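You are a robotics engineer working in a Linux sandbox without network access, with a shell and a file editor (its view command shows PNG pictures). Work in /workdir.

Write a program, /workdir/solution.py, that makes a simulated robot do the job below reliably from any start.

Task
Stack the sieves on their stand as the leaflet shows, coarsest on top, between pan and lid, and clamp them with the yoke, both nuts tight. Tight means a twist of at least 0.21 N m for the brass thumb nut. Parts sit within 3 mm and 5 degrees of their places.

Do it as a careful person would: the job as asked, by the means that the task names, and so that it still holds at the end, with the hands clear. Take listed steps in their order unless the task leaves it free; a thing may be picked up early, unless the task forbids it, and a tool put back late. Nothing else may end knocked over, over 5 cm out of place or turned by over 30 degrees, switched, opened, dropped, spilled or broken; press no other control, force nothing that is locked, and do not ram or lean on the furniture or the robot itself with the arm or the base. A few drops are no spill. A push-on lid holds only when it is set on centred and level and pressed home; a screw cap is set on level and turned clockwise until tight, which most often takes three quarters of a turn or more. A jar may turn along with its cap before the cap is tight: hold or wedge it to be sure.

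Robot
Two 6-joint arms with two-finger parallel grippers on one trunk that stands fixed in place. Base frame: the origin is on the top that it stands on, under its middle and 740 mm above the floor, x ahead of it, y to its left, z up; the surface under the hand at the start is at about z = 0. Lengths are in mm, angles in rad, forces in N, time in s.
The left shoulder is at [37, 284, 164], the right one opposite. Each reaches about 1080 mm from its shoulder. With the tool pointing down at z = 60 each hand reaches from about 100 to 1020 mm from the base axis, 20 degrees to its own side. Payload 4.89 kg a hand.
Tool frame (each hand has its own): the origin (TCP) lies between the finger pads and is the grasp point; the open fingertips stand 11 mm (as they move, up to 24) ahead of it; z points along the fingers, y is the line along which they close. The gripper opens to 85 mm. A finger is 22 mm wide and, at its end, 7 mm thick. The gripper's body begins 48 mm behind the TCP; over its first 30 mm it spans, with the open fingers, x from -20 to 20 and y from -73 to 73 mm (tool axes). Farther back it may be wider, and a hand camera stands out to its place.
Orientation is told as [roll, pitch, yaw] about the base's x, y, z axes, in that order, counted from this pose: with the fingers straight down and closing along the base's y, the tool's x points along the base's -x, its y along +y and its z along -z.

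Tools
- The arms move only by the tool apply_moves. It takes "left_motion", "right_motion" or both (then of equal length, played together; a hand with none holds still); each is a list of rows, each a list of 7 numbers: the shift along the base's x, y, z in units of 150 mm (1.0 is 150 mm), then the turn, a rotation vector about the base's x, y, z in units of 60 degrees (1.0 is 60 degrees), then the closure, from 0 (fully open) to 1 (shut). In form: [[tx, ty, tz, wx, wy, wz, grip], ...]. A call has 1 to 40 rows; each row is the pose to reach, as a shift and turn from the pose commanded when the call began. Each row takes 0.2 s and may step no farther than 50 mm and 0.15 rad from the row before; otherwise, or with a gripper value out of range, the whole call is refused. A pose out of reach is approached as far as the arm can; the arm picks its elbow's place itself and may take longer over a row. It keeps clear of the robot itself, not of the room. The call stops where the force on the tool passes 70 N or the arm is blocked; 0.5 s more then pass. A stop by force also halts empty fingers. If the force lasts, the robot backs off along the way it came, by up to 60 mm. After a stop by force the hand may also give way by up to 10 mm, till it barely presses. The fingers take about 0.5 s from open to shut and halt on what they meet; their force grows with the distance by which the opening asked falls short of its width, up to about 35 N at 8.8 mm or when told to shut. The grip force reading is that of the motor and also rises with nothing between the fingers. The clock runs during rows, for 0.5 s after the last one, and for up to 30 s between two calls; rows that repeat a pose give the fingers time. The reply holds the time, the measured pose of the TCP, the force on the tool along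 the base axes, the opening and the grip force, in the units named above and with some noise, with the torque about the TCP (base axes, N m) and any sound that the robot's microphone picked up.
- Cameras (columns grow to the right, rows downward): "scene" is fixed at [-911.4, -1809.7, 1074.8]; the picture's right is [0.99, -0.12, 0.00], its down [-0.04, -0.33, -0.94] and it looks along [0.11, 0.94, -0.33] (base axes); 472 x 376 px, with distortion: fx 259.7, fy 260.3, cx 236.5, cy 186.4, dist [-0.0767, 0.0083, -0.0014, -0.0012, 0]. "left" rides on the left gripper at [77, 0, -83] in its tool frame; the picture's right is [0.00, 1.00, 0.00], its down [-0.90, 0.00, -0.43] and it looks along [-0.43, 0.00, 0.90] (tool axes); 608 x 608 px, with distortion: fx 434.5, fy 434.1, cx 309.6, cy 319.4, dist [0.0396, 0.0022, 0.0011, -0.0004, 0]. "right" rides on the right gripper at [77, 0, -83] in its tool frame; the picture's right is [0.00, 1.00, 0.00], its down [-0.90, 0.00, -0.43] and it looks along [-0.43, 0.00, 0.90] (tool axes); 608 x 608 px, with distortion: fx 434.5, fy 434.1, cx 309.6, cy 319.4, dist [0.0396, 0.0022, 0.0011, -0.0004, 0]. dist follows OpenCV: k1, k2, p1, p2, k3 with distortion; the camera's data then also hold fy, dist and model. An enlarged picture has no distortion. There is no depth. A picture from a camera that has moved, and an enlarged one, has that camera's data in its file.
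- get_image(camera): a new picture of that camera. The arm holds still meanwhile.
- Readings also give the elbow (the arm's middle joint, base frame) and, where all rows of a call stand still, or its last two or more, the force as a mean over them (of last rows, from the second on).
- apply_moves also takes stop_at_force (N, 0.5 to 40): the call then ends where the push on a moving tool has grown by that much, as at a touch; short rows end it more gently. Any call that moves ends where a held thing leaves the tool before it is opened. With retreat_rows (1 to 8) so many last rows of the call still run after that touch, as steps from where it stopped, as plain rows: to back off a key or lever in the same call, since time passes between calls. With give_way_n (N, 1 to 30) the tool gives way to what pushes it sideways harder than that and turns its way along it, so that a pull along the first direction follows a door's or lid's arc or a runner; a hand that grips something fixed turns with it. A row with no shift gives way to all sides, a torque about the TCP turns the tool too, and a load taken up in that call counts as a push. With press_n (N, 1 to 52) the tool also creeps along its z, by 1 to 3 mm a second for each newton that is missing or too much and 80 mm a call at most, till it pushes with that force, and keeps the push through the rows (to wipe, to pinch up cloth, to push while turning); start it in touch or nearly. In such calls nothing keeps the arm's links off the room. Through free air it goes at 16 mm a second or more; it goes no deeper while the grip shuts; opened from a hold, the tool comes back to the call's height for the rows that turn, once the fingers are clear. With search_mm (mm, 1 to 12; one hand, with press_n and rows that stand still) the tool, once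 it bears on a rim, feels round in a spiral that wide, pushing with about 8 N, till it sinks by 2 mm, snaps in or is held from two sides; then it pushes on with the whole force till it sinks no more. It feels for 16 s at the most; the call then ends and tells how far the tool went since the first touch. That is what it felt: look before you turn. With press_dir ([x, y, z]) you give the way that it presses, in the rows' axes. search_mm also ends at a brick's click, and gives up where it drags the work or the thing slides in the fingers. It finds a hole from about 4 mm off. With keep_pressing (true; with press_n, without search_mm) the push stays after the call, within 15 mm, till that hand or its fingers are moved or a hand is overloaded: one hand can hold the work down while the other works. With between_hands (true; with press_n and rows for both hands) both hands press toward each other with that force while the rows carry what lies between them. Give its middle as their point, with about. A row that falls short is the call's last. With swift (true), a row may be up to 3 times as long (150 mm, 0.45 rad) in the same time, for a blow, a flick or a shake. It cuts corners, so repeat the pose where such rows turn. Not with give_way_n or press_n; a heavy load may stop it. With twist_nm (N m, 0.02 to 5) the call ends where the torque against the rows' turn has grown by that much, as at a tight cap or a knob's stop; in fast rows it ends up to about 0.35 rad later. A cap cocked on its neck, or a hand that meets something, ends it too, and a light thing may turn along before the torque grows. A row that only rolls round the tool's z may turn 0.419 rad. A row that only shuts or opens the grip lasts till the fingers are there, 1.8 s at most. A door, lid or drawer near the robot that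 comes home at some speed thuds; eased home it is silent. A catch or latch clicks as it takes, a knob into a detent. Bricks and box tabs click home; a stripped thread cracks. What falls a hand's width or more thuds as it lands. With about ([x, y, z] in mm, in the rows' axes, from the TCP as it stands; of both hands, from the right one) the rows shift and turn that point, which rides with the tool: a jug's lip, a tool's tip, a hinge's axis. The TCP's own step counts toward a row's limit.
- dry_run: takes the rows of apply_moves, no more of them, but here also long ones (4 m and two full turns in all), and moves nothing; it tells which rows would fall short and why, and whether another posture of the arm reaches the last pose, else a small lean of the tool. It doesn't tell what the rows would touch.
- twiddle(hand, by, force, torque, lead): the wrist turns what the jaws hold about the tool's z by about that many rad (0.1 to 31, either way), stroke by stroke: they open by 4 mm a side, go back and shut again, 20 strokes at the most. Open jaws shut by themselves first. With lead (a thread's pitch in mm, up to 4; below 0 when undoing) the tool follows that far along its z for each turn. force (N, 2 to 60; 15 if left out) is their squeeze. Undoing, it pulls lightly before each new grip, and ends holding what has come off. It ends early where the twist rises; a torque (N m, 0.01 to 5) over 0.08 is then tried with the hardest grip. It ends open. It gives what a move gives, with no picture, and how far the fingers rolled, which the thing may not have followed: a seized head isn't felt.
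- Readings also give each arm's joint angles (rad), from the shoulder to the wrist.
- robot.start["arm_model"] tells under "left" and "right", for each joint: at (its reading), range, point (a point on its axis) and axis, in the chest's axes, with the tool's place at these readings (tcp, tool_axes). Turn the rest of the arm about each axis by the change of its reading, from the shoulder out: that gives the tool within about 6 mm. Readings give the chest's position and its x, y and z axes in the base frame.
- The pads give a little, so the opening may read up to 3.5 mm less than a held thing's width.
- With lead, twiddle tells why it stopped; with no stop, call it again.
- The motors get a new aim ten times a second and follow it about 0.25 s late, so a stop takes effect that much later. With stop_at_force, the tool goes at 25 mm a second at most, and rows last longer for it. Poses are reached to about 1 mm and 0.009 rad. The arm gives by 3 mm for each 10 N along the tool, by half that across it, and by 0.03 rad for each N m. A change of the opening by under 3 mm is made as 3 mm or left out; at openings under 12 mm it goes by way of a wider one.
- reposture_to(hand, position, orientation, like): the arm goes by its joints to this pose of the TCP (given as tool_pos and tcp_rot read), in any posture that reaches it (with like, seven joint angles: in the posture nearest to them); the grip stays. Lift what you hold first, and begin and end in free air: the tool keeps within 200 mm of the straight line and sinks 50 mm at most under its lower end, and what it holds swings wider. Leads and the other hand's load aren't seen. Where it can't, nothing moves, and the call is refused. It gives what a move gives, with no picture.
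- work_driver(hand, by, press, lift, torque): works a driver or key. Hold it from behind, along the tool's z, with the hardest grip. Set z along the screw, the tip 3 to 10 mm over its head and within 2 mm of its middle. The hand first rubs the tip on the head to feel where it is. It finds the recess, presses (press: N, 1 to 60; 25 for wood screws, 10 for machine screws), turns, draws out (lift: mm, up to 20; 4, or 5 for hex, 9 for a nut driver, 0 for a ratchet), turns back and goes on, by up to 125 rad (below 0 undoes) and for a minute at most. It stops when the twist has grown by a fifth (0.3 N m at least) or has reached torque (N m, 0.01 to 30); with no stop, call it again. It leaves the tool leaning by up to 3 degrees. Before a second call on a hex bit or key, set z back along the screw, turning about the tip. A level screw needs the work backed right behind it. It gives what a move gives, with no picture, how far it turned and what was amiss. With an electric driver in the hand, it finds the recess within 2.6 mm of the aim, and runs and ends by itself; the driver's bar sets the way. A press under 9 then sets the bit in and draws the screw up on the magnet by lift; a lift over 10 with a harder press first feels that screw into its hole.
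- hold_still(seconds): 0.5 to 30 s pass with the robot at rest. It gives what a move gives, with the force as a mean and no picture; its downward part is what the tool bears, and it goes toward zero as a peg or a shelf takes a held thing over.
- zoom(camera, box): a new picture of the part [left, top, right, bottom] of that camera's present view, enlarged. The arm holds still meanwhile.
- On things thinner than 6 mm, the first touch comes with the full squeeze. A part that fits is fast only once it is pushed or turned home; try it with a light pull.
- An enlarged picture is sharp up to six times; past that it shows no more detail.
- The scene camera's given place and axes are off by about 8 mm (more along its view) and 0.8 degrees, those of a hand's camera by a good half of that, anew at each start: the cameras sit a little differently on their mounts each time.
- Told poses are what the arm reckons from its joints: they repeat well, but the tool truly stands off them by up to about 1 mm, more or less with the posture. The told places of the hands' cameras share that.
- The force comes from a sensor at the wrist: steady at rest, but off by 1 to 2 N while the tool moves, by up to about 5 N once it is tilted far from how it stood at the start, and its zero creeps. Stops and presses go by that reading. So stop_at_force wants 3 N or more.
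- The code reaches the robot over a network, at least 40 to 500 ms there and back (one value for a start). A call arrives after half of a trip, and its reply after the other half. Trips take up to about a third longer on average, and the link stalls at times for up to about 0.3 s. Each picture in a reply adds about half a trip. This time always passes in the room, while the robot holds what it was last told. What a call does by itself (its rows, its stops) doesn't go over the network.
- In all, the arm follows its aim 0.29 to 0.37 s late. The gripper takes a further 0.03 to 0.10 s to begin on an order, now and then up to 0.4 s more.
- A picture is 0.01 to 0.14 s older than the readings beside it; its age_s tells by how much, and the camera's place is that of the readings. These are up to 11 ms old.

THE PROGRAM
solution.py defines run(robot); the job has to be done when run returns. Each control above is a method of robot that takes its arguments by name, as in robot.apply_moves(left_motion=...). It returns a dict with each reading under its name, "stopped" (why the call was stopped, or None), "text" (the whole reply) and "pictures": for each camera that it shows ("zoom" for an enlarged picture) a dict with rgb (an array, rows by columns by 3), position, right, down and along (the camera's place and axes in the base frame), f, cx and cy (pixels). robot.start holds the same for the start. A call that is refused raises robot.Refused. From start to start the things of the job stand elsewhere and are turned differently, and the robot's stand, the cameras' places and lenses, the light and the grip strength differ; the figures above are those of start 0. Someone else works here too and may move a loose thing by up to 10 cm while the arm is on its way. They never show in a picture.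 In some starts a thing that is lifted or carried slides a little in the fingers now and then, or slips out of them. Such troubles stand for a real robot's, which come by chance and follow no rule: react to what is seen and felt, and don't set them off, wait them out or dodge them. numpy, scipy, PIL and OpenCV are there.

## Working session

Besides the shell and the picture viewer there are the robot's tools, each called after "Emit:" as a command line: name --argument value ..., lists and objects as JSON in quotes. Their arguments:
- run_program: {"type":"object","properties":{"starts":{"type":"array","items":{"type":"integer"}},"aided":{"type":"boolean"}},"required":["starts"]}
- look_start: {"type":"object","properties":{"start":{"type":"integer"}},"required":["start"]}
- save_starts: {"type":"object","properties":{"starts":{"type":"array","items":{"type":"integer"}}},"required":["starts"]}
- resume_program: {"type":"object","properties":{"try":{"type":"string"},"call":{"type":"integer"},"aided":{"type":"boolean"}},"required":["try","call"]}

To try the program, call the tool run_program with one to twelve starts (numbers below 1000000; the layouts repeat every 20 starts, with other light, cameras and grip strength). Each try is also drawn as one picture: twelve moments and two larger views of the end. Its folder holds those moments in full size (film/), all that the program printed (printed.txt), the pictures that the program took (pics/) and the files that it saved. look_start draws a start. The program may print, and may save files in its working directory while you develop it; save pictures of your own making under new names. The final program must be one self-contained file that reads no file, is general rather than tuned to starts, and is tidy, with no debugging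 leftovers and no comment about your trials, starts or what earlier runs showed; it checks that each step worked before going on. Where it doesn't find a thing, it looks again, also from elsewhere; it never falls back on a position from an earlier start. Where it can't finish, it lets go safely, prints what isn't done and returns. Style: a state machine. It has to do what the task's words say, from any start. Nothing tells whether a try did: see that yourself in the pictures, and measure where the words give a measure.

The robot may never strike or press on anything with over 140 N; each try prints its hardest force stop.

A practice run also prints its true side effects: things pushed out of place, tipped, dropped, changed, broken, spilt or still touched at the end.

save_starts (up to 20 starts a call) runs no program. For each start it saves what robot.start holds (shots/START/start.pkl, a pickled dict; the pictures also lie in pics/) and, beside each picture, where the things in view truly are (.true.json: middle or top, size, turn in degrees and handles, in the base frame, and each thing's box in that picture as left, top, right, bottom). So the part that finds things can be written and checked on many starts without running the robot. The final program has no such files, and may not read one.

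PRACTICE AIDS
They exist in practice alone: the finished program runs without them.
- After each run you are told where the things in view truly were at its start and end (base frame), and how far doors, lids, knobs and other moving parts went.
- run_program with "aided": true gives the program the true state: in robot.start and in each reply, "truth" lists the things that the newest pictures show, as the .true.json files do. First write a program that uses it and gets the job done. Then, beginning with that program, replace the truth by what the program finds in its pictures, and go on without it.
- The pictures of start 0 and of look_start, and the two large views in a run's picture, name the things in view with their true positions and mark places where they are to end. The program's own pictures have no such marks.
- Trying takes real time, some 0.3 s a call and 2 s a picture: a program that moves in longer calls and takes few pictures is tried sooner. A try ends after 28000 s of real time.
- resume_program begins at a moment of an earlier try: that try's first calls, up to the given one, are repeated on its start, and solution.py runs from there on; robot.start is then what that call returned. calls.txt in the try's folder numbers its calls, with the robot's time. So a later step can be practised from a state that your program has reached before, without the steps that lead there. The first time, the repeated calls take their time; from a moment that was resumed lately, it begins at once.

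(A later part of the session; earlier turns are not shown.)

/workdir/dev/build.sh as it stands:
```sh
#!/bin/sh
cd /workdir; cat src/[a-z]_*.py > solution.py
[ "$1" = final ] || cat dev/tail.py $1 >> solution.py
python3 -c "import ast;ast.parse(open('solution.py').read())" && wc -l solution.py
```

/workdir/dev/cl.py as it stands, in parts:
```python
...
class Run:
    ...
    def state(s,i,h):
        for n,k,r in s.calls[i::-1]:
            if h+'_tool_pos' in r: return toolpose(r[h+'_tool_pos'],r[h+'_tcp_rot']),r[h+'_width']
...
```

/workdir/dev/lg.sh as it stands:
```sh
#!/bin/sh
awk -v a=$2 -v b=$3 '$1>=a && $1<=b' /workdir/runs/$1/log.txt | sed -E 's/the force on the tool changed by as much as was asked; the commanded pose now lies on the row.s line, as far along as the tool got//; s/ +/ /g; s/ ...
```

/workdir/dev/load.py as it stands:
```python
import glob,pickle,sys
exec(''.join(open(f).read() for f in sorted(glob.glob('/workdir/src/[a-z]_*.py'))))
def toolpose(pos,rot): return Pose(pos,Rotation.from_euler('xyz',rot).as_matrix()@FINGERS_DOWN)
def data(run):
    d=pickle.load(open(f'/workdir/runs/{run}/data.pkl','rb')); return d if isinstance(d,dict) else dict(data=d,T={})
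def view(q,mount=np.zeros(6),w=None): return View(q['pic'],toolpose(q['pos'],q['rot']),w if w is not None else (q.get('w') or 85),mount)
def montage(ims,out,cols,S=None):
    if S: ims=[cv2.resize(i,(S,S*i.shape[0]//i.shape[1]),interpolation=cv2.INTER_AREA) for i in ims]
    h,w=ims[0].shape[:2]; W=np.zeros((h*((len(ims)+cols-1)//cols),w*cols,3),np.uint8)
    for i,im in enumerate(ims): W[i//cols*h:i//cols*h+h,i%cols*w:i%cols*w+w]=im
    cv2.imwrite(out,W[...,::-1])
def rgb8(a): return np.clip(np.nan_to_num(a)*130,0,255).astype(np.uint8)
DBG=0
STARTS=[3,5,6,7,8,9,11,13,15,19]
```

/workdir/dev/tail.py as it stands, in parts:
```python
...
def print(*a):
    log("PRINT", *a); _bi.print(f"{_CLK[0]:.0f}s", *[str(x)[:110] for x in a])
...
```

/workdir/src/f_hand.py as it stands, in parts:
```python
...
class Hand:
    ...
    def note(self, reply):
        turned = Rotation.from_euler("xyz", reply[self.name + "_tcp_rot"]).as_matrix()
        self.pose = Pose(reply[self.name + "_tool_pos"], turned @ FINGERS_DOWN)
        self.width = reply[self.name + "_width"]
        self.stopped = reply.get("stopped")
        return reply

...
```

View /workdir/pics/m.png

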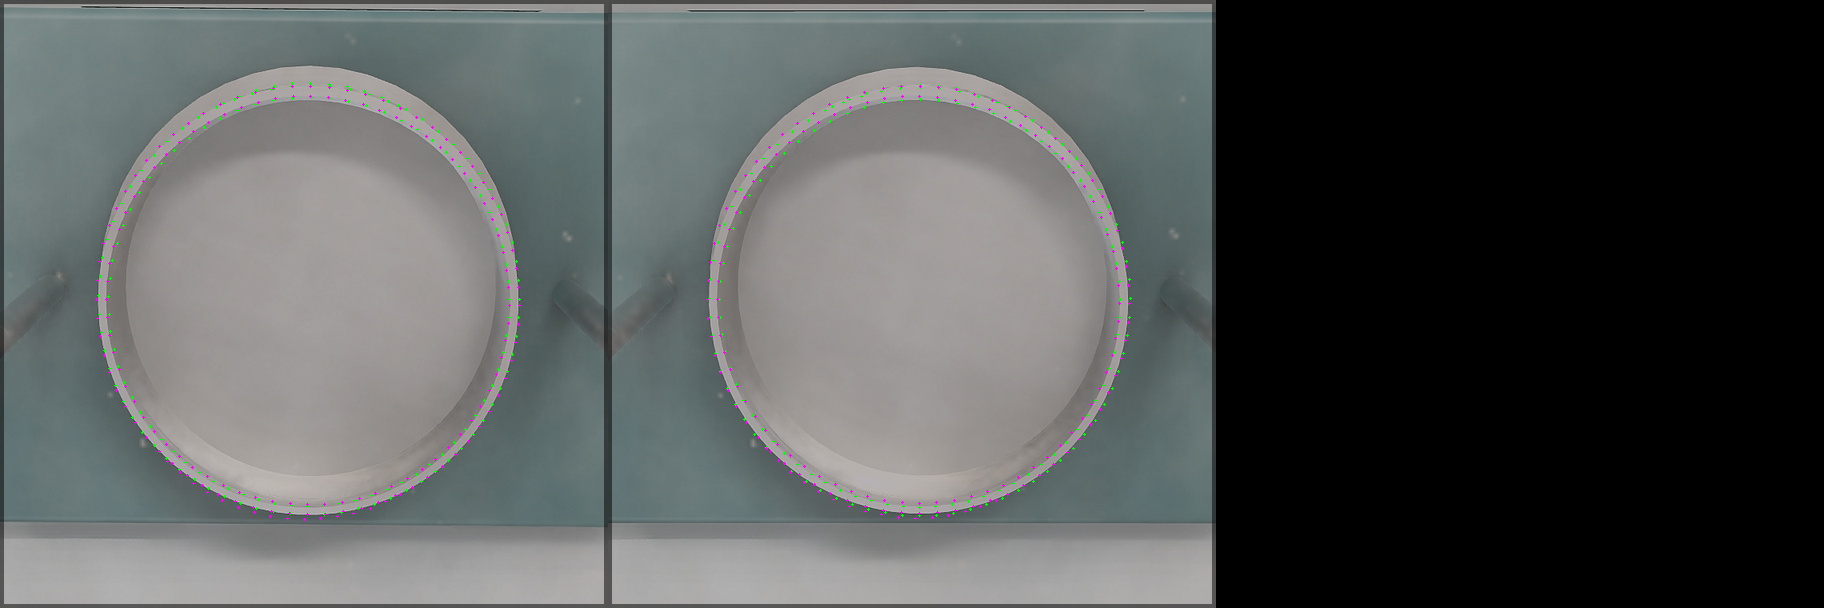

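```bash
cd /workdir && export OMP_NUM_THREADS=1 && cat dev/t46.py; cat > dev/t50.py <<'E'
exec(open('/workdir/dev/cl.py').read())
import glob,os
for d in sorted(glob.glob('/workdir/runs/025_*'))+sorted(glob.glob('/workdir/runs/02[234]_*')):
    name=os.path.basename(d)
    try: R=Run(name)
    except Exception as e: print(name,e); continue
    for i,(n,k,r) in enumerate(R.calls):
        nt=R.notes[i]
        if nt and nt['state']=='seat' and nt['done']==0 and n=='apply_moves' and ('stop_at_force' in k or 'press_n' in k or R.calls[i-1][1].get('press_n') or R.calls[i-1][1].get('stop_at_force')):
            h=nt['hand']; t=[(x['centre'],x['tilt']) for x in r.get('truth',[]) if x['name']=='pan' or 'pan' in x['name']]
            nn=R.note(i); tool=R.state(i,h)[0]
            hp=nn['held'] and (tool@nn['held']).p-nn['stand'].p
            print(name,i,'press' if 'press_n' in k else 'lower' if 'stop_at_force' in k else 'open',None if hp is None else np.round(hp,1),r[h+'_force'],r[h+'_torque'],t, (r.get('stopped') or '')[:30])
E
python3 dev/t50.py
```

```text
exec(open('/workdir/dev/ev.py').read().split("if __name__")[0])
parts=make_parts(); D={}
for name in runs(sys.argv[1:]):
    R=Run(name)
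    for i,n in enumerate(R.notes):
        if n and n['state']=='seat' and 'stop_at_force' in R.calls[i][1]:
            n=R.note(i); p=parts[n['done']]; t=R.truth(i,'receiver' if p.name=='pan' else 'nut' if 'nut' in p.name else p.name); t=[x for x in t if x['centre'][2]>p.seat.p[2]-10]
            tool=R.state(i,n['hand'])[0]; est=(tool@n['held']).p[2]-p.seat.p[2]-p.thread
            if not t: continue
            t=min(t,key=lambda x:np.linalg.norm(x['centre']-tool.p))
            D.setdefault('sieve' if 'sieve' in p.name and 'black' not in p.name else p.name[-5:],[]).append((round(t['centre'][2]-p.height/2-p.seat.p[2]-p.thread,1),round(est,1)))
for k,v in D.items():
    print(k)
    for z in sorted(set(a for a,b in v)):
        e=sorted(b for a,b in v if a==z); print('   true',z,len(e),[float(x) for x in (e if len(e)<14 else e[:4]+[np.median(e)]+e[-7:])])
025_start125 96 lower [-0.5  0.4 25.7] [-0.2, -0.5, -0.7] [0.01, 0.04, -0.03] [([305.0, -89.0, 43.0], 2)] stopped in row 9 (right hand):
025_start125 97 press [-0.2 -0.1 23.7] [-2.0, -2.8, 3.8] [-0.08, -0.19, -0.07] [([305.0, -90.0, 42.0], 2)] 
025_start125 98 open None [-0.6, 0.0, 0.4] [0.0, -0.08, -0.01] [([305.0, -90.0, 42.0], 2)] 
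025_start125 130 lower [ 0.3 -0.7 26.8] [0.2, -0.4, 0.9] [0.08, -0.03, 0.02] [([306.0, -88.0, 44.0], 4)] stopped in row 8 (right hand):
025_start125 131 press [ 0.4 -1.4 26. ] [-0.3, -2.7, 1.4] [-0.1, -0.05, -0.1] [([306.0, -89.0, 43.0], 3)] 
025_start125 132 open None [-0.2, 0.1, 0.2] [-0.01, -0.03, -0.01] [([306.0, -89.0, 43.0], 3)] 
025_start125 166 lower [ 0.  -0.5 24.9] [0.5, 0.1, -1.5] [-0.04, 0.04, 0.0] [([305.0, -90.0, 42.0], 2)] stopped in row 9 (right hand):
025_start125 167 press [ 0.3 -0.4 23.4] [-1.2, -0.3, 3.6] [-0.12, -0.01, -0.03] [([305.0, -90.0, 41.0], 0)] 
025_start125 168 open None [-0.7, 0.1, 0.0] [-0.01, -0.11, -0.01] [([305.0, -90.0, 41.0], 0)] 
025_start130 96 lower [-0.6  0.2 25.6] [0.7, -0.5, -1.1] [0.06, 0.17, 0.01] [([317.0, -33.0, 43.0], 0)] stopped in row 9 (right hand):
025_start130 97 press [ 0.1  0.9 23.3] [0.7, -3.8, 3.1] [0.04, 0.19, -0.03] [([317.0, -33.0, 41.0], 0)] 
025_start130 98 open None [1.1, -0.6, -0.3] [0.08, 0.16, 0.02] [([317.0, -33.0, 41.0], 0)] 
025_start131 91 lower [-0.1 -0.4 23.4] [0.4, -0.6, 0.7] [0.03, 0.12, 0.01] [([319.0, -32.0, 41.0], 0)] stopped in row 9 (right hand):
025_start131 92 open None [0.6, -0.4, 0.3] [0.04, 0.07, 0.02] [([319.0, -32.0, 41.0], 0)] 
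025_start132 92 lower [-0.2 -0.1 25. ] [0.0, -0.2, -0.9] [0.02, 0.08, 0.0] [([313.0, -30.0, 43.0], 0)] stopped in row 9 (right hand):
025_start132 93 press [-0.1 -0.5 23.5] [0.0, -0.2, 0.3] [0.05, 0.04, 0.0] [([313.0, -30.0, 41.0], 0)] 
025_start132 94 open None [0.0, 0.1, -0.1] [-0.02, 0.0, 0.0] [([313.0, -30.0, 41.0], 0)] 
025_start133 95 lower [-0.1  0.3 22.6] [0.4, 0.0, -0.2] [0.0, 0.04, 0.02] [([255.0, 10.0, 41.0], 0)] stopped in row 10 (right hand)
025_start133 96 open None [-0.2, 0.2, 0.6] [-0.04, -0.02, 0.02] [([255.0, 10.0, 41.0], 0)] 
025_start134 93 lower [-0.3  0.3 22.6] [-0.1, -0.7, 1.2] [-0.01, 0.05, -0.02] [([313.0, -34.0, 41.0], 0)] stopped in row 10 (right hand)
025_start134 94 open None [-0.3, -0.1, 0.2] [0.02, -0.04, 0.0] [([313.0, -34.0, 41.0], 0)] 
025_start135 92 lower [ 0.3 -0.2 23.1] [0.1, -0.1, 0.6] [-0.05, 0.03, 0.01] [([315.0, -51.0, 41.0], 0)] stopped in row 10 (right hand)
025_start135 93 open None [0.3, -0.2, 0.1] [0.03, 0.04, 0.01] [([315.0, -51.0, 41.0], 0)] 
025_start136 89 lower [ 0.   0.5 22.8] [-0.4, -0.7, 0.6] [0.08, 0.03, 0.0] [([305.0, -40.0, 41.0], 0)] stopped in row 10 (right hand)
025_start136 90 open None [-0.1, -0.2, -0.2] [0.03, -0.01, 0.0] [([305.0, -40.0, 41.0], 0)] 
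025_start137 107 lower [-0.7  0.2 29.6] [-0.3, 0.0, -0.3] [-0.02, 0.02, -0.01] [([317.0, -31.0, 44.0], 0)] stopped in row 7 (right hand):
025_start137 108 press [-0.9 -0.8 27.6] [-3.7, -3.5, 2.4] [-0.01, 0.0, -0.08] [([317.0, -32.0, 43.0], 1)] 
025_start137 109 open [ 1.7  1.  36.4] [-0.5, 0.2, -0.2] [-0.03, -0.01, -0.02] [([319.0, -30.0, 51.0], 1)] 
025_start137 111 lower [ 1.2 -0.  30.5] [-0.1, -0.2, 0.4] [0.05, 0.0, 0.0] [([319.0, -31.0, 45.0], 1)] stopped in row 7 (right hand):
025_start137 112 press [ 1.  -0.4 29.7] [-3.7, 0.3, 2.1] [-0.03, -0.06, 0.0] [([319.0, -32.0, 45.0], 1)] 
025_start137 113 open [-1.2  0.5 38.1] [0.0, 0.1, -0.7] [0.0, 0.02, -0.01] [([317.0, -31.0, 53.0], 1)] 
025_start137 114 lower [-1.2  0.4 28.9] [-0.7, -0.8, 0.7] [0.04, 0.03, -0.02] [([317.0, -31.0, 44.0], 1)] stopped in row 8 (right hand):
025_start137 115 press [-1.2 -0.8 27.1] [-4.0, -3.3, 2.2] [-0.02, -0.01, -0.06] [([317.0, -32.0, 42.0], 1)] 
025_start137 116 open [ 0.7  2.4 38.7] [-0.4, -0.1, -0.5] [0.02, -0.02, -0.04] [([318.0, -29.0, 53.0], 1)] 
025_start137 118 lower [-0.6  1.8 30.7] [-0.3, 0.0, 0.1] [0.02, -0.06, -0.01] [([317.0, -30.0, 45.0], 1)] stopped in row 8 (right hand):
025_start137 119 press [-0.4  1.6 29.9] [-1.6, -0.7, 3.1] [0.18, -0.11, 0.0] [([317.0, -30.0, 45.0], 2)] 
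025_start137 120 open [ 0.6 -1.8 39. ] [0.1, 0.0, -0.7] [0.01, 0.1, -0.02] [([318.0, -33.0, 53.0], 1)] 
025_start137 124 lower [ 0.  -1.6 29.4] [-0.2, 0.0, 0.3] [0.03, 0.0, 0.0] [([318.0, -33.0, 44.0], 1)] stopped in row 9 (right hand):
025_start137 125 press [-0.9 -2.2 26.1] [-5.0, 0.9, 3.6] [-0.14, -0.12, 0.01] [([317.0, -33.0, 41.0], 1)] 
025_start137 126 open None [-0.6, -0.2, 0.9] [0.05, -0.12, -0.01] [([317.0, -33.0, 41.0], 0)] 
025_start138 92 lower [-0.1  0.7 25.2] [-1.3, 0.5, -0.9] [-0.16, 0.04, -0.02] [([305.0, -39.0, 43.0], 1)] stopped in row 9 (right hand):
025_start138 93 press [ 0.3 -0.  23.3] [-0.6, 0.8, 3.1] [-0.25, 0.04, -0.04] [([306.0, -40.0, 41.0], 0)] 
025_start138 94 open None [0.1, 1.2, 0.1] [-0.16, 0.02, -0.01] [([306.0, -40.0, 41.0], 0)] 
025_start139 91 lower [ 0.3  0.1 24.8] [0.0, -0.2, -1.1] [0.05, 0.06, 0.01] [([305.0, -40.0, 42.0], 1)] stopped in row 10 (right hand)
025_start139 92 open None [-0.7, -0.2, 0.2] [0.03, -0.1, 0.02] [([305.0, -40.0, 41.0], 0)] 
025_start145 91 lower [-0.  -0.4 23. ] [-0.1, -0.3, 0.7] [0.0, -0.02, 0.0] [([305.0, -90.0, 41.0], 0)] stopped in row 10 (right hand)
025_start145 92 open None [0.0, -0.5, 0.2] [0.08, 0.01, 0.0] [([305.0, -90.0, 41.0], 0)] 
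022_start125 [Errno 2] No such file or directory: '/workdir/runs/022_start125/calls.pkl'
023_start126 [Errno 2] No such file or directory: '/workdir/runs/023_start126/calls.pkl'
024_start128 [Errno 2] No such file or directory: '/workdir/runs/024_start128/calls.pkl'
```

```bash
cd /workdir && for f in runs/*/log.txt; do grep -A1 "INSPECT pan" $f | grep -v "^--" | awk -v f=$(basename $(dirname $f)) '/INSPECT pan/{l=$0; getline n; if (l !~ /, 0\)\]/ && l ~ /T \[\(/) print f, substr(l,1,110), (n ~ /PRINT/ ? "REJ" : "ACC")}'; done; echo; grep -h -B1 "INSPECT pan" runs/01[5-9]*/log.txt runs/02*/log.txt | grep sight_part | sed -E 's/.*\] \[ *[-0-9.]+ +[-0-9.]+ +([-0-9.]+) *\].*tilt (.*)/\1 \2/' | sort -n | tr '\n' ';'; cat dev/x_ease.py; cat dev/x_seat.py
```

```text
016_start102  100.5 #96 INSPECT pan drift [-0.24  0.39  0.  ] T [([305.0, 10.0, 42.0], -44.0, 2)] cpu 0.2 ACC
016_start105  123.0 #98 INSPECT pan drift [-1.59  0.69  0.  ] T [([305.0, -90.0, 42.0], -30.0, 2)] cpu 0.2 REJ
017_start110  199.5 #165 INSPECT pan drift [ 0.41 -0.1   0.  ] T [([318.0, -33.0, 42.0], 13.0, 2)] cpu 0.4 ACC
017_start114  156.1 #122 INSPECT pan drift [0.52 0.3  0.  ] T [([314.0, -34.0, 42.0], 7.0, 2)] cpu 0.2 ACC
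019_start116  108.0 #94 INSPECT pan drift [-0.08  0.18  0.  ] T [([305.0, -40.0, 42.0], -41.0, 2)] cpu 0.4 ACC
020_start107  146.0 #98 INSPECT pan drift [-0.11 -0.    0.  ] T [([309.0, 13.0, 42.0], -41.0, 1)] cpu 0.6 ACC
020_start111  157.0 #113 INSPECT pan drift [0.31 0.34 0.  ] T [([319.0, -33.0, 42.0], 2.0, 2)] cpu 0.4 ACC
021_start123  256.1 #151 INSPECT pan drift [0.02 0.52 0.  ] T [([318.0, -56.0, 42.0], -5.0, 2)] cpu 0.8 ACC
021_start125  141.7 #95 INSPECT pan drift [ 9.55 -0.22  0.  ] T [([305.0, -89.0, 43.0], -30.0, 2)] cpu 0.8 REJ
021_start126  164.1 #95 INSPECT pan drift [0.47 0.13 0.  ] T [([319.0, -24.0, 42.0], -47.0, 2)] cpu 0.7 ACC
021_start128  140.4 #99 INSPECT pan drift [0.24 0.31 0.  ] T [([305.0, 61.0, 42.0], -42.0, 2)] cpu 0.6 ACC
025_start125  143.5 #103 INSPECT pan drift [0. 0. 0.] T [([305.0, -90.0, 42.0], -31.0, 2)] cpu 0.6 REJ
025_start125  186.8 #137 INSPECT pan drift [0. 0. 0.] T [([306.0, -89.0, 43.0], -33.0, 3)] cpu 0.6 REJ

23. 0.0;23.1 0.0;23.3 0.0;23.4 0.0;23.5 0.0;23.5 0.0;23.5 0.0;23.5 0.0;23.5 0.0;23.6 0.0;23.6 0.0;23.6 0.0;23.6 0.0;23.6 0.0;23.6 0.0;23.6 0.0;23.6 0.0;23.6 0.0;23.6 0.0;23.6 0.0;23.6 0.0;23.7 0.0;23.7 0.0;23.7 0.0;23.7 0.0;23.7 0.0;23.7 0.0;23.7 0.0;23.7 0.0;23.7 0.0;23.8 0.0;23.8 0.0;23.9 0.0;23.9 0.0;23.9 0.0;23.9 0.0;23.9 0.0;23.9 0.0;24. 0.0;24.1 0.0;24.2 0.0;24.3 0.0;24.4 0.0;25.3 0.0;25.4 0.0;25.4 0.0;25.6 0.0;25.7 0.0;25.7 0.0;26. 3.1;26.1 0.0;27.7 22.3;28.4 22.2;import numpy as np
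MODE='circle'
def run(robot):
    def show(tag,r):
        t=[(x['centre'],x['tilt']) for x in r.get('truth',[]) if 'receiver' in x['name'] or 'stand' in x['name']]
        print(tag,r['right_tool_pos'],r['right_force'],r['right_width'],t,(r.get('stopped') or '')[:150])
    show('start',robot.start)
    if MODE=='search':
        r=robot.apply_moves(right_motion=[[0,0,0,0,0,0,1]],press_n=8,press_dir=[0,0,-1],search_mm=3)
    else:
        rows=[[1.2*np.cos(a)/150,1.2*np.sin(a)/150,0,0,0,0,1] for a in np.linspace(0,4*np.pi,17)]+[[0,0,0,0,0,0,1]]*3
        r=robot.apply_moves(right_motion=rows,press_n=4,press_dir=[0,0,-1])
    show(MODE,r)
    r=robot.apply_moves(right_motion=[[0,0,0,0,0,0,.76]]); show('open',r)
    r=robot.apply_moves(right_motion=[[0,0,z/150,0,0,0,.76] for z in (30,60,90)]); show('up',r)
def _EXPERIMENT(robot):
    h=Hand.__new__(Hand); h.robot=robot; h.name='left'; h.base=np.array([60,420,0.]); h.side=1; h.opening=0; h.mount=np.zeros(6)
    h.note(robot.hold_still(seconds=0.5)); R=h.pose.R
    c=np.array([253.0,10.0,0])
    def T(r): return [(t['centre'],t['yaw'],t['tilt']) for t in robot.get_image(camera='left').get('truth',[]) if t['name'].startswith(('yellow','green'))]
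    for d in (1.0,1.7,2.5):
        for u in ([1,0,0],[-1,0,0],[0,1,0],[0,-1,0]):
            h.settle(Pose(c+d*np.array(u)+155*UP,R),0.25)
            r0=robot.hold_still(seconds=0.5); p0=h.pose.p-c
            h.lower(17,4,step=2); z=h.pose.p[2]; r1=robot.hold_still(seconds=0.5)
            f=lambda r,k:np.round(np.array(r['left_'+k])-r0['left_'+k],2)
            msg=[np.round(p0[:2],1),'z',z,np.round((h.pose.p-c)[:2],1),'F',f(r1,'force'),f(r1,'torque')]
            if z>148:
                r2=h.note(robot.apply_moves(**h.motion([np.zeros(6)]*4),press_n=4,press_dir=[0,0,-1])); msg+=['press z',h.pose.p[2],f(r2,'force'),f(r2,'torque'),T(0)]
            log('X',*msg)
            h.move(raised(h.pose,156))
    log('X end',T(0))
```

```bash
cd /workdir && for r in 016_start102 017_start110 017_start114 019_start116 020_start111 021_start123 021_start126 021_start128; do echo $r; grep -E "INSPECT|PRINT" runs/$r/log.txt | sed -E 's/cpu.*//; s/ +/ /g' | cut -c1-120 | head -6; done
```

```text
016_start102
 100.5 #96 INSPECT pan drift [-0.24 0.39 0. ] T [([305.0, 10.0, 42.0], -44.0, 2)] 
 138.9 #125 INSPECT blue sieve drift [ 0.8 -0.16 -0. ] T [([306.0, 10.0, 68.0], -90.0, 0)] 
 175.0 #154 INSPECT green sieve drift [ 1.04 0.56 -0. ] T [([306.0, 10.0, 95.0], -91.0, 0)] 
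 215.2 #188 INSPECT yellow sieve drift [ 1.21 -1.01 -0. ] T [([306.0, 9.0, 122.0], -90.0, 0)] 
 245.6 #216 INSPECT red sieve drift [ 1.68 -1.07 -0. ] T [([306.0, 9.0, 149.0], -92.0, 0)] 
 276.9 #245 INSPECT black sieve drift [ 0.76 -0.83 0. ] T [([307.0, 10.0, 176.0], -91.0, 0)] 
017_start110
 148.4 #130 PRINT seat: the pan doesn't go home
 199.5 #165 INSPECT pan drift [ 0.41 -0.1 0. ] T [([318.0, -33.0, 42.0], 13.0, 2)] 
 242.3 #196 INSPECT blue sieve drift [ 0.84 0.33 -0. ] T [([318.0, -34.0, 68.0], -91.0, 0)] 
 285.7 #230 INSPECT green sieve drift [ 0.75 -0.04 -0. ] T [([318.0, -33.0, 95.0], -91.0, 0)] 
 326.4 #261 INSPECT yellow sieve drift [ 1.05 -0.21 -0. ] T [([318.0, -34.0, 122.0], -92.0, 0)] 
 359.5 #289 INSPECT red sieve drift [ 1.28 -0.07 -0. ] T [([318.0, -34.0, 149.0], -90.0, 0)] 
017_start114
 102.5 #88 PRINT aim: the pan has slid too far in the fingers
 156.1 #122 INSPECT pan drift [0.52 0.3 0. ] T [([314.0, -34.0, 42.0], 7.0, 2)] 
 199.8 #152 INSPECT blue sieve drift [ 0.55 -0.13 -0. ] T [([314.0, -35.0, 68.0], -84.0, 0)] 
 240.6 #181 INSPECT green sieve drift [ 0.49 0.04 -0. ] T [([314.0, -34.0, 95.0], -86.0, 0)] 
 286.5 #215 INSPECT yellow sieve drift [ 0.38 -0.42 -0. ] T [([314.0, -35.0, 122.0], -85.0, 0)] 
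 326.9 #248 INSPECT red sieve drift [ 0.8 -0.88 -0. ] T [([315.0, -35.0, 149.0], -85.0, 0)] 
019_start116
 108.0 #94 INSPECT pan drift [-0.08 0.18 0. ] T [([305.0, -40.0, 42.0], -41.0, 2)] 
 147.6 #124 INSPECT blue sieve drift [ 1.07 0.2 -0. ] T [([306.0, -40.0, 68.0], -90.0, 0)] 
 161.1 #136 PRINT approach the green sieve isn't where it was
 203.1 #175 INSPECT green sieve drift [ 1.04 -0.61 0. ] T [([306.0, -41.0, 95.0], -89.0, 0)] 
 244.2 #210 INSPECT yellow sieve drift [ 1.42 -0.19 -0. ] T [([306.0, -40.0, 122.0], -89.0, 0)] 
 276.0 #239 INSPECT red sieve drift [ 1.25 0.05 -0. ] T [([306.0, -40.0, 149.0], -89.0, 0)] 
020_start111
 113.7 #81 PRINT approach the pan isn't where it was
 157.0 #113 INSPECT pan drift [0.31 0.34 0. ] T [([319.0, -33.0, 42.0], 2.0, 2)] 
 199.2 #142 INSPECT blue sieve drift [ 0.29 0.45 -0. ] T [([319.0, -32.0, 68.0], -94.0, 0)] 
 245.6 #176 INSPECT green sieve drift [ 0.46 -0.7 0. ] T [([319.0, -33.0, 95.0], -95.0, 0)] 
 289.6 #209 INSPECT yellow sieve drift [ 0.03 -0.49 -0. ] T [([319.0, -33.0, 122.0], -94.0, 0)] 
 324.6 #237 INSPECT red sieve drift [ 0.3 -0.21 -0. ] T [([319.0, -33.0, 149.0], -93.0, 0)] 
021_start123
 194.8 #113 PRINT seat: the pan doesn't go home
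 256.1 #151 INSPECT pan drift [0.02 0.52 0. ] T [([318.0, -56.0, 42.0], -5.0, 2)] 
 303.9 #180 INSPECT blue sieve drift [ 0.52 0.21 -0. ] T [([318.0, -55.0, 68.0], -89.0, 0)] 
 351.8 #211 INSPECT green sieve drift [ 0.12 -0.14 -0. ] T [([318.0, -56.0, 95.0], -89.0, 0)] 
 370.7 #223 PRINT approach: the yellow sieve isn't where it was
 425.7 #261 INSPECT yellow sieve drift [ 0.41 0.21 -0. ] T [([318.0, -55.0, 122.0], -88.0, 0)] 
021_start126
 164.1 #95 INSPECT pan drift [0.47 0.13 0. ] T [([319.0, -24.0, 42.0], -47.0, 2)] 
 212.9 #125 INSPECT blue sieve drift [ 0.3 0.13 -0. ] T [([319.0, -25.0, 68.0], -92.0, 0)] 
 262.0 #158 INSPECT green sieve drift [ 0.47 0.2 -0. ] T [([319.0, -24.0, 95.0], -92.0, 0)] 
 308.0 #187 INSPECT yellow sieve drift [-0.17 -0.47 -0. ] T [([318.0, -25.0, 122.0], -92.0, 0)] 
 350.0 #216 INSPECT red sieve drift [ 0.09 -0.6 -0. ] T [([319.0, -25.0, 149.0], -91.0, 0)] 
 394.2 #244 INSPECT black sieve drift [-0.05 -1.19 0. ] T [([319.0, -26.0, 176.0], -93.0, 0)] 
021_start128
 140.4 #99 INSPECT pan drift [0.24 0.31 0. ] T [([305.0, 61.0, 42.0], -42.0, 2)] 
 180.6 #128 INSPECT blue sieve drift [ 1.03 -0.36 -0. ] T [([306.0, 59.0, 68.0], -90.0, 0)] 
 217.6 #157 INSPECT green sieve drift [ 1.04 0.07 -0. ] T [([306.0, 60.0, 95.0], -90.0, 0)] 
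 259.6 #191 INSPECT yellow sieve drift [1.37 0.29 0. ] T [([306.0, 60.0, 122.0], -90.0, 0)] 
 294.0 #220 INSPECT red sieve drift [1.98 0.34 0. ] T [([307.0, 60.0, 149.0], -90.0, 0)] 
 331.7 #249 INSPECT black sieve drift [-0.35 1.04 0. ] T [([305.0, 61.0, 176.0], -90.0, 0)] 
```

```bash
cd /workdir && sh dev/build.sh
```

```text
1692 solution.py
```

Emit:
run_program --starts '[133,145,153,165]' --aided true

```text
start 133: the program ran to its end; ended at 947 s after 460 calls; force stops 0; side effects: none; picture: runs/026_start133/film.png
truly, at the start (base frame, mm): sieve stand middle [255.0, 10.0, 112.0], turned -90.0 degrees; receiver pan middle [277.0, -197.0, 22.0], turned -90.0 degrees; blue sieve middle [387.0, 343.0, 22.0], turned -121.0 degrees; green sieve middle [411.0, -197.0, 22.0], turned -103.0 degrees; yellow sieve middle [245.0, 208.0, 22.0], turned -87.0 degrees; red sieve middle [385.0, 207.0, 22.0], turned -70.0 degrees; black sieve middle [247.0, 344.0, 22.0], turned -53.0 degrees; sieve lid middle [411.0, -333.0, 23.0], turned -90.0 degrees; clamp yoke middle [184.0, -265.0, 17.0], turned -90.0 degrees; brass thumb nut middle [282.0, -321.0, 12.0], turned -126.0 degrees; brass thumb nut middle [277.0, -367.0, 12.0], turned 90.0 degrees; sieve stack leaflet middle [606.0, 48.0, 133.0], turned -92.0 degrees; sieve clamp tray middle [315.0, -265.0, 6.0], turned -90.0 degrees; sieve tray middle [314.0, 276.0, 5.0], turned -91.0 degrees
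truly, at the end (base frame, mm): sieve stand middle [255.0, 10.0, 112.0], turned -90.0 degrees; receiver pan middle [255.0, 10.0, 40.0], turned -40.0 degrees; blue sieve middle [255.0, 11.0, 67.0], turned -93.0 degrees; green sieve middle [255.0, 11.0, 94.0], turned -89.0 degrees; yellow sieve middle [256.0, 11.0, 121.0], turned -92.0 degrees; red sieve middle [255.0, 11.0, 148.0], turned -93.0 degrees; black sieve middle [255.0, 11.0, 175.0], turned -88.0 degrees; sieve lid middle [255.0, 11.0, 203.0], turned -29.0 degrees; clamp yoke middle [255.0, 10.0, 202.0], turned -90.0 degrees; brass thumb nut middle [255.0, -62.0, 216.0], turned 120.0 degrees; brass thumb nut middle [255.0, 82.0, 216.0], turned 9.0 degrees; sieve tray middle [314.0, 276.0, 5.0], turned -91.0 degrees; sieve clamp tray middle [315.0, -265.0, 6.0], turned -90.0 degrees
149s approach: the blue sieve isn't where it was
271s inspect: the yellow sieve sits 0.9 mm and 4 degrees off
947s The stack is built and clamped.

start 145: the program ran to its end; ended at 1225 s after 494 calls; force stops 0; side effects: none; picture: runs/026_start145/film.png
truly, at the start (base frame, mm): sieve stand middle [305.0, -90.0, 112.0], turned -90.0 degrees; receiver pan middle [331.0, -304.0, 22.0], turned -89.0 degrees; blue sieve middle [442.0, 253.0, 22.0], turned -120.0 degrees; green sieve middle [465.0, -302.0, 22.0], turned -102.0 degrees; yellow sieve middle [302.0, 118.0, 22.0], turned -86.0 degrees; red sieve middle [442.0, 117.0, 22.0], turned -69.0 degrees; sieve lid middle [467.0, -438.0, 23.0], turned -89.0 degrees; clamp yoke middle [239.0, -373.0, 17.0], turned -89.0 degrees; sieve stack leaflet middle [655.0, 26.0, 133.0], turned -87.0 degrees; sieve tray middle [370.0, 186.0, 5.0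], turned -90.0 degrees; sieve clamp tray middle [370.0, -371.0, 6.0], turned -89.0 degrees
truly, at the end (base frame, mm): sieve stand middle [305.0, -90.0, 112.0], turned -90.0 degrees; receiver pan middle [304.0, -90.0, 40.0], turned -41.0 degrees; blue sieve middle [305.0, -90.0, 67.0], turned -91.0 degrees; green sieve middle [305.0, -90.0, 94.0], turned -90.0 degrees; yellow sieve middle [305.0, -90.0, 121.0], turned -91.0 degrees; red sieve middle [305.0, -90.0, 148.0], turned -92.0 degrees; black sieve middle [305.0, -90.0, 175.0], turned -88.0 degrees; sieve lid middle [305.0, -89.0, 203.0], turned -41.0 degrees; clamp yoke middle [305.0, -90.0, 202.0], turned -90.0 degrees; sieve clamp tray middle [370.0, -371.0, 6.0], turned -89.0 degrees
truly, parts that move: card tray right front ear turns from 90 (shut) to 0 (open) degrees: 0 at the start, 0 to 0 on the way, 0 at the end; card tray right outer wall turns from 90 (shut) to 0 (open) degrees: 0 at the start, 0 to 0 on the way, 0 at the end; card tray right back ear turns from 90 (shut) to 0 (open) degrees: 0 at the start, 0 to 0 on the way, 0 at the end; card tray right inner wall turns from 90 (shut) to 0 (open) degrees: 0 at the start, 0 to 0 on the way, 0 at the end
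516s seat: the yoke doesn't go home
590s seat: the yoke doesn't go home
1225s The stack is built and clamped.

start 153: the program ran to its end; ended at 890 s after 595 calls; force stops 0; side effects: none; picture: runs/026_start153/film.png
truly, at the start (base frame, mm): sieve stand middle [255.0, 10.0, 112.0], turned -90.0 degrees; receiver pan middle [277.0, -197.0, 22.0], turned -90.0 degrees; blue sieve middle [387.0, 343.0, 22.0], turned -121.0 degrees; green sieve middle [411.0, -197.0, 22.0], turned -103.0 degrees; yellow sieve middle [245.0, 208.0, 22.0], turned -87.0 degrees; red sieve middle [385.0, 207.0, 22.0], turned -70.0 degrees; black sieve middle [247.0, 344.0, 22.0], turned -53.0 degrees; sieve lid middle [411.0, -333.0, 23.0], turned -90.0 degrees; sieve stack leaflet middle [606.0, 48.0, 133.0], turned -92.0 degrees; sieve tray middle [314.0, 276.0, 5.0], turned -91.0 degrees; sieve clamp tray middle [315.0, -265.0, 6.0], turned -90.0 degrees
truly, at the end (base frame, mm): sieve stand middle [255.0, 10.0, 112.0], turned -90.0 degrees; receiver pan middle [255.0, 10.0, 41.0], turned -39.0 degrees; blue sieve middle [256.0, 10.0, 68.0], turned -91.0 degrees; green sieve middle [256.0, 10.0, 95.0], turned -90.0 degrees; yellow sieve middle [257.0, 10.0, 122.0], turned -90.0 degrees; red sieve middle [256.0, 10.0, 149.0], turned -89.0 degrees; black sieve middle [255.0, 10.0, 176.0], turned -89.0 degrees; sieve lid middle [255.0, 10.0, 204.0], turned -30.0 degrees; clamp yoke middle [255.0, 11.0, 202.0], turned -90.0 degrees; brass thumb nut middle [289.0, -324.0, 12.0], turned -121.0 degrees; brass thumb nut middle [277.0, -367.0, 12.0], turned 90.0 degrees; sieve tray middle [314.0, 276.0, 5.0], turned -91.0 degrees; sieve clamp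 tray middle [315.0, -265.0, 6.0], turned -90.0 degrees
truly, parts that move: card tray right front ear turns from 90 (shut) to 0 (open) degrees: 0 at the start, 0 to 0 on the way, 0 at the end; card tray right outer wall turns from 90 (shut) to 0 (open) degrees: 0 at the start, 0 to 0 on the way, 0 at the end; card tray right back ear turns from 90 (shut) to 0 (open) degrees: 0 at the start, 0 to 0 on the way, 0 at the end; card tray right inner wall turns from 90 (shut) to 0 (open) degrees: 0 at the start, 0 to 0 on the way, 0 at the end
279s approach: the red sieve isn't where it was
469s carry: the first nut has slipped from its grip
511s carry: the first nut has slipped from its grip
558s carry: the first nut has slipped from its grip
607s carry: the first nut has slipped from its grip
652s carry: the first nut has slipped from its grip
699s carry: the first nut has slipped from its grip
741s carry: the first nut has slipped from its grip
786s carry: the first nut has slipped from its grip
830s carry: the first nut has slipped from its grip
875s carry: the first nut has slipped from its grip
888s The first nut won't go into its place.
890s Not done: first nut, second nut, tightening the nuts

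start 165: the program ran to its end; ended at 1016 s after 459 calls; force stops 0; side effects: none; picture: runs/026_start165/film.png
truly, at the start (base frame, mm): sieve stand middle [305.0, -90.0, 112.0], turned -90.0 degrees; receiver pan middle [331.0, -304.0, 22.0], turned -89.0 degrees; blue sieve middle [442.0, 253.0, 22.0], turned -120.0 degrees; green sieve middle [465.0, -302.0, 22.0], turned -102.0 degrees; yellow sieve middle [302.0, 118.0, 22.0], turned -86.0 degrees; red sieve middle [442.0, 117.0, 22.0], turned -69.0 degrees; black sieve middle [302.0, 254.0, 22.0], turned -52.0 degrees; sieve lid middle [467.0, -438.0, 23.0], turned -89.0 degrees; clamp yoke middle [239.0, -373.0, 17.0], turned -89.0 degrees; sieve stack leaflet middle [655.0, 26.0, 133.0], turned -87.0 degrees; sieve clamp tray middle [370.0, -371.0, 6.0], turned -89.0 degrees; sieve tray middle [370.0, 186.0, 5.0], turned -90.0 degrees
truly, at the end (base frame, mm): sieve stand middle [304.0, -90.0, 112.0], turned -90.0 degrees; receiver pan middle [304.0, -90.0, 40.0], turned -31.0 degrees; blue sieve middle [305.0, -89.0, 67.0], turned -90.0 degrees; green sieve middle [304.0, -89.0, 94.0], turned -90.0 degrees; yellow sieve middle [305.0, -89.0, 121.0], turned -91.0 degrees; red sieve middle [305.0, -89.0, 148.0], turned -92.0 degrees; black sieve middle [305.0, -89.0, 175.0], turned -89.0 degrees; sieve lid middle [305.0, -89.0, 203.0], turned -26.0 degrees; clamp yoke middle [305.0, -90.0, 202.0], turned -90.0 degrees; sieve clamp tray middle [370.0, -371.0, 6.0], turned -89.0 degrees
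truly, parts that move: card tray right front ear turns from 90 (shut) to 0 (open) degrees: 0 at the start, 0 to 0 on the way, 0 at the end; card tray right outer wall turns from 90 (shut) to 0 (open) degrees: 0 at the start, 0 to 0 on the way, 0 at the end; card tray right back ear turns from 90 (shut) to 0 (open) degrees: 0 at the start, 0 to 0 on the way, 0 at the end; card tray right inner wall turns from 90 (shut) to 0 (open) degrees: 0 at the start, 0 to 0 on the way, 0 at the end
218s carry: the move was stopped in row 3 (right hand): the held thing left the tool; the commanded pose is now the
484s approach: the first nut isn't where it was
1016s The stack is built and clamped.
```

```bash
cd /workdir && sh dev/lg.sh 026_start153 435 560 220; echo; sh dev/lg.sh 026_start145 470 680 220
```

```text
 437.9 #324 apply_moves {'stop_at_force': 6} stopped in row 19 (right hand): [254.9, 14.8, 224.8] F [-0.7, -0.4, -1.8] w 36.0 []
 439.1 #325 SEAT yoke T [([255.0, 11.0, 202.0], -90.0, 0)] 
 444.2 #329 .sight_part yoke near [256. 10. 196.] [255.7 10.5 196. ] yaw 90.1 tilt 0.0
 444.2 #329 INSPECT yoke drift [-0.58 0.61 0. ] T [([255.0, 11.0, 202.0], -90.0, 0)] 
 447.6 #333 .sight_part first nut near [ 284. -321. 4.] [ 283.4 -320.6 4. ] yaw 0.0 tilt 0.0
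 447.6 #333 FIND first nut [ 283.4 -320.6 4. ] yaw 0.0 tilt 0.0 T [([282.0, -321.0, 12.0], -126.0, 0), ([277.0, -367.0, 12.0], 90.0, 0)] 
 447.6 #333 RECHECK first nut T [([282.0, -321.0, 12.0], -126.0, 0), ([277.0, -367.0, 12.0], 90.0, 0)] 
 447.6 #334 CHOOSE_GRIP first nut right cost 12.7 pick 72 lean 0 spare None T [([282.0, -321.0, 12.0], -126.0, 0), ([277.0, -367.0, 12.0], 90.0, 0)] 
 456.8 #337 APPROACH first nut [ 283. -321.5 5.1] yaw 0.0 tilt 0.0 T [([282.0, -321.0, 12.0], -126.0, 0), ([277.0, -367.0, 12.0], 90.0, 0)] 
 462.1 #341 GRIP first nut held [ 0.7 -1. -0.2] [-0.1 0.3 0.1] at [ 284.2 -321.8 5.1] yaw 72.0 tilt 0.0 w 28.0 T [([283.0, -321.0, 12.0], -126.0, 1), ([277.0, -367.0, 12.0], 90.0, 0)] 
 468.9 #345 .sight_held None
 468.9 #345 CARRY first nut held [ 0.7 -1. -0.2] [-0.1 0.3 0.1] at [255.9 -61.7 263.8] yaw 0.0 tilt 0.1 w 28.0 T [([256.0, -61.0, 271.0], 162.0, 0), ([277.0, -367.0, 12.0], 90.0, 0)] 
 468.9 #345 PRINT carry: the first nut has slipped from its grip
 481.8 #350 RECOVER first nut T [([282.0, -321.0, 12.0], -126.0, 0), ([277.0, -367.0, 12.0], 90.0, 0)] 
 484.5 #354 .sight_part first nut near [ 284. -321. 5.] [ 283.3 -320.8 5.2] yaw 0.0 tilt 0.0
 484.5 #354 FIND first nut [ 283.3 -320.8 5.2] yaw 0.0 tilt 0.0 T [([282.0, -321.0, 12.0], -126.0, 0), ([277.0, -367.0, 12.0], 90.0, 0)] 
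 490.6 #357 .sight_base [ 2.18 -0.15 0. ] 0.04
 492.3 #360 .sight_part yoke near [256. 10. 196.] [255.7 10.4 195.9] yaw 90.1 tilt 0.0
 492.3 #360 RECHECK first nut T [] 
 492.3 #361 CHOOSE_GRIP first nut right cost 13.9 pick -84 lean 0 spare None T [] 
 499.7 #364 APPROACH first nut [ 283. -320.6 5.1] yaw 0.0 tilt 0.0 T [([282.0, -321.0, 12.0], -126.0, 0), ([277.0, -367.0, 12.0], 90.0, 0)] 
 504.2 #368 GRIP first nut held [0.4 1. 0.2] [0. 0. 0.2] at [ 284.2 -320.1 5.1] yaw -84.0 tilt 0.0 w 27.2 T [([284.0, -321.0, 12.0], -125.0, 0), ([277.0, -367.0, 12.0], 90.0, 0)] 
 511.3 #372 .sight_held None
 511.3 #372 CARRY first nut held [0.4 1. 0.2] [0. 0. 0.2] at [256.7 -61.9 263.1] yaw -0.3 tilt 0.5 w 27.2 T [([257.0, -63.0, 270.0], -41.0, 0)] 
 511.3 #372 PRINT carry: the first nut has slipped from its grip
 521.2 #375 apply_moves {'stop_at_force': 5} stopped in row 18 (right hand): [282.7, -320.8, 36.6] F [0.2, -0.4, 0.7] w 26.8 []
 524.6 #377 RECOVER first nut T [([283.0, -321.0, 12.0], -122.0, 0)] 
 527.7 #381 .sight_part first nut near [ 284. -321. 5.] [ 283.8 -321.1 5.1] yaw 0.0 tilt 0.0
 527.7 #381 FIND first nut [ 283.8 -321.1 5.1] yaw 0.0 tilt 0.0 T [([283.0, -321.0, 12.0], -122.0, 0), ([277.0, -367.0, 12.0], 90.0, 0)] 
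 534.3 #384 .sight_base [ 2.4 -0.39 0. ] -0.17
 537.0 #387 .sight_part yoke near [256. 10. 196.] [256. 10.7 196.1] yaw 90.1 tilt 0.0
 537.0 #387 RECHECK first nut T [] 
 537.0 #388 CHOOSE_GRIP first nut right cost 15.1 pick 120 lean 0 spare None T [] 
 545.0 #391 APPROACH first nut [ 284. -321.3 5.2] yaw 0.0 tilt 0.0 T [([283.0, -321.0, 12.0], -122.0, 0), ([277.0, -367.0, 12.0], 90.0, 0)] 
 550.3 #395 GRIP first nut held [ 1. -0.8 0.2] [-0.3 0.2 0.4] at [ 285.2 -321. 5.2] yaw 120.0 tilt 0.0 w 27.6 T [([284.0, -320.0, 12.0], -123.0, 0), ([277.0, -367.0, 12.0], 90.0, 0)] 
 558.4 #399 .sight_held None
 558.4 #399 CARRY first nut held [ 1. -0.8 0.2] [-0.3 0.2 0.4] at [256.5 -61.9 263.7] yaw -0.3 tilt 0.2 w 27.6 T [([258.0, -61.0, 271.0], 117.0, 0)] 
 558.4 #399 PRINT carry: the first nut has slipped from its grip

 474.9 #284 APPROACH yoke [ 238.5 -373.4 10.8] yaw 90.7 tilt 0.0 T [([239.0, -373.0, 17.0], -89.0, 0)] 
 480.8 #288 GRIP yoke held [-0.1 0.7 0.2] [0.1 0.2 0.3] at [ 238. -373.4 10.8] yaw 90.6 tilt 0.0 w 36.0 T [([239.0, -373.0, 17.0], -89.0, 0)] 
 489.1 #292 .sight_held [-0.17 -0.13 -0.14] [-0. -0. 0.]
 491.9 #294 .sight_rod [-2.47 4.04 0. ]
 491.9 #294 CARRY yoke held [-0.3 0.6 0. ] [0. 0.2 0.3] at [274. -89.5 236.9] yaw 90.4 tilt 0.1 w 36.0 T [([275.0, -89.0, 243.0], -89.0, 0)] 
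 494.1 #296 .sight_held [ 0.08 -0.05 0.06] [ 0. 0. -0.]
 494.1 #296 AIM yoke held [-0. 0.7 0.3] [0.1 0.2 0.2] at [301.7 -86. 236.6] yaw 90.7 tilt 0.1 w 36.0 off [-2.47 4.04 0. ] T [([303.0, -85.0, 243.0], -89.0, 0)] 
 498.4 #298 apply_moves {'stop_at_force': 6} stopped in row 6 (right hand): [302.6, -76.9, 250.6] F [-2.1, 0.2, -0.2] w 36.0 []
 516.0 #299 apply_moves {'press_n': 8, 'press_dir': [0, 0, -1], 'search_mm': 4} None [302.2, -78.3, 250.1] F [-0.2, -2.9, 4.0] w 36.0 ['the right tool went since the first touch: [-0.4, -1.4, -0.6]']
 516.0 #299 SEAT yoke T [([302.0, -85.0, 231.0], -89.0, 0)] 
 516.0 #299 PRINT seat: the yoke doesn't go home
 527.8 #303 apply_moves {'stop_at_force': 5} stopped in row 18 (right hand): [239.7, -365.4, 36.3] F [-2.3, 1.3, 0.4] w 36.0 []
 531.7 #305 RECOVER yoke T [([240.0, -372.0, 17.0], -89.0, 0)] 
 536.5 #309 .sight_part yoke near [ 238. -372. 11.] [ 238.8 -371.9 10.4] yaw 90.7 tilt 0.0
 536.5 #309 FIND yoke [ 238.8 -371.9 10.4] yaw 90.7 tilt 0.0 T [([240.0, -372.0, 17.0], -89.0, 0)] 
 541.5 #312 .sight_base [1.85 0.24 0. ] -0.25
 544.1 #315 .sight_part lid near [304. -89. 185.] [303.2 -88.9 185.1] yaw 0.0 tilt 0.0
 544.1 #315 RECHECK yoke T [([240.0, -372.0, 17.0], -89.0, 0)] 
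 544.1 #317 CHOOSE_GRIP yoke right cost 22.7 pick 0 lean 40 spare None T [([240.0, -372.0, 17.0], -89.0, 0)] 
 552.4 #320 APPROACH yoke [ 239.1 -373.2 10.6] yaw 90.7 tilt 0.0 T [([240.0, -372.0, 17.0], -89.0, 0)] 
 559.1 #324 GRIP yoke held [0.3 0.2 0.6] [-0.4 0. 0.3] at [ 238.9 -373.2 10.6] yaw 90.6 tilt 0.0 w 36.0 T [([239.0, -373.0, 17.0], -89.0, 0)] 
 567.5 #328 .sight_held [0.18 0.24 0.15] [ 0. -0. -0.]
 570.0 #330 .sight_rod [-2.35 3.75 0. ]
 570.0 #330 CARRY yoke held [0.5 0.5 0.7] [-0.3 0. 0.3] at [274.2 -90.2 236.7] yaw 90.0 tilt 0.4 w 36.0 T [([275.0, -89.0, 243.0], -90.0, 0)] 
 572.1 #332 .sight_held [0.29 0.3 0.24] [ 0.1 -0. -0.1]
 572.1 #332 AIM yoke held [0.6 0.5 0.8] [-0.3 0. 0.2] at [302. -85.8 237.3] yaw 90.5 tilt 0.1 w 36.0 off [-2.35 3.75 0. ] T [([303.0, -85.0, 244.0], -89.0, 0)] 
 576.3 #334 apply_moves {'stop_at_force': 6} stopped in row 6 (right hand): [301.8, -76.7, 250.4] F [-2.2, 0.3, -0.6] w 36.0 []
 589.5 #335 apply_moves {'press_n': 8, 'press_dir': [0, 0, -1], 'search_mm': 4} stopped in row 1 (right hand): it sank and bears again, or is held from two sides; the commanded pose is now the measured one [304.2, -81.4,
 589.5 #335 SEAT yoke T [([304.0, -91.0, 209.0], -90.0, 0)] 
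 589.5 #335 PRINT seat: the yoke doesn't go home
 601.1 #339 apply_moves {'stop_at_force': 5} stopped in row 17 (right hand): [239.5, -365.3, 40.4] F [-2.3, 0.1, -2.5] w 36.0 []
 605.1 #341 RECOVER yoke T [([240.0, -372.0, 17.0], -89.0, 0)] 
 609.9 #345 .sight_part yoke near [ 238. -372. 14.] [ 238.6 -371.6 10.2] yaw 90.8 tilt 0.0
 609.9 #345 FIND yoke [ 238.6 -371.6 10.2] yaw 90.8 tilt 0.0 T [([240.0, -372.0, 17.0], -89.0, 0)] 
 615.1 #348 .sight_base [1.86 0.28 0. ] -0.27
 617.6 #351 .sight_part lid near [304. -89. 185.] [303.4 -88.9 184.8] yaw 0.0 tilt 0.0
 617.6 #351 RECHECK yoke T [([240.0, -372.0, 17.0], -89.0, 0)] 
 617.6 #354 CHOOSE_GRIP yoke right cost 32.6 pick 0 lean 40 spare None T [([240.0, -372.0, 17.0], -89.0, 0)] 
 626.6 #357 APPROACH yoke [ 239.1 -373. 10.4] yaw 90.8 tilt 0.0 T [([240.0, -372.0, 17.0], -89.0, 0)] 
 633.2 #361 GRIP yoke held [0.9 0.7 0.2] [-0. 0.2 -0. ] at [ 238.6 -373.4 10.4] yaw 90.6 tilt 0.0 w 36.0 T [([239.0, -372.0, 17.0], -89.0, 0)] 
 641.6 #365 .sight_held [0.06 0.05 0.05] [-0. 0. 0.]
 644.2 #367 .sight_rod [-0.5 -0.88 0. ]
 644.2 #367 CARRY yoke held [0.9 0.8 0.3] [-0. 0.2 -0. ] at [274.2 -89.9 237.3] yaw 90.3 tilt 0.4 w 36.0 T [([275.0, -89.0, 244.0], -90.0, 0)] 
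 646.3 #369 .sight_held [-0.19 -0.34 -0.16] [ 0. -0. -0.]
 646.3 #369 AIM yoke held [0.7 0.4 0.1] [-0. 0.2 -0.1] at [303.7 -90. 236.8] yaw 90.3 tilt 0.2 w 36.0 off [-0.5 -0.88 0. ] T [([304.0, -89.0, 243.0], -90.0, 0)] 
 655.7 #375 apply_moves {'stop_at_force': 6} stopped in row 7 (right hand): [303.4, -81.3, 249.6] F [-2.5, -0.2, -0.2] w 36.0 []
 662.2 #376 apply_moves {'press_n': 8, 'press_dir': [0, 0, -1], 'search_mm': 4} stopped in row 1 (right hand): it sank and bears again, or is held from two sides; the commanded pose is now the measured one [304.7, -82.0,
 663.6 #377 SEAT yoke T [([305.0, -90.0, 202.0], -90.0, 0)] 
 670.0 #381 .sight_part yoke near [304. -89. 196.] [303.2 -89.4 195.3] yaw 89.8 tilt 0.0
 670.0 #381 INSPECT yoke drift [-0.79 -0.07 -0. ] T [([305.0, -90.0, 202.0], -90.0, 0)] 
 674.6 #385 .sight_part first nut near [ 331. -413. 4.] [ 331.5 -412.4 4. ] yaw 0.0 tilt 0.0
 674.6 #385 FIND first nut [ 331.5 -412.4 4. ] yaw 0.0 tilt 0.0 T [([332.0, -414.0, 12.0], 91.0, 0), ([333.0, -474.0, 12.0], 91.0, 0)] 
 674.6 #385 RECHECK first nut T [([332.0, -414.0, 12.0], 91.0, 0), ([333.0, -474.0, 12.0], 91.0, 0)] 
 674.6 #386 CHOOSE_GRIP first nut right cost 7.9 pick 60 lean 0 spare None T [([332.0, -414.0, 12.0], 91.0, 0), ([333.0, -474.0, 12.0], 91.0, 0)] 
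```

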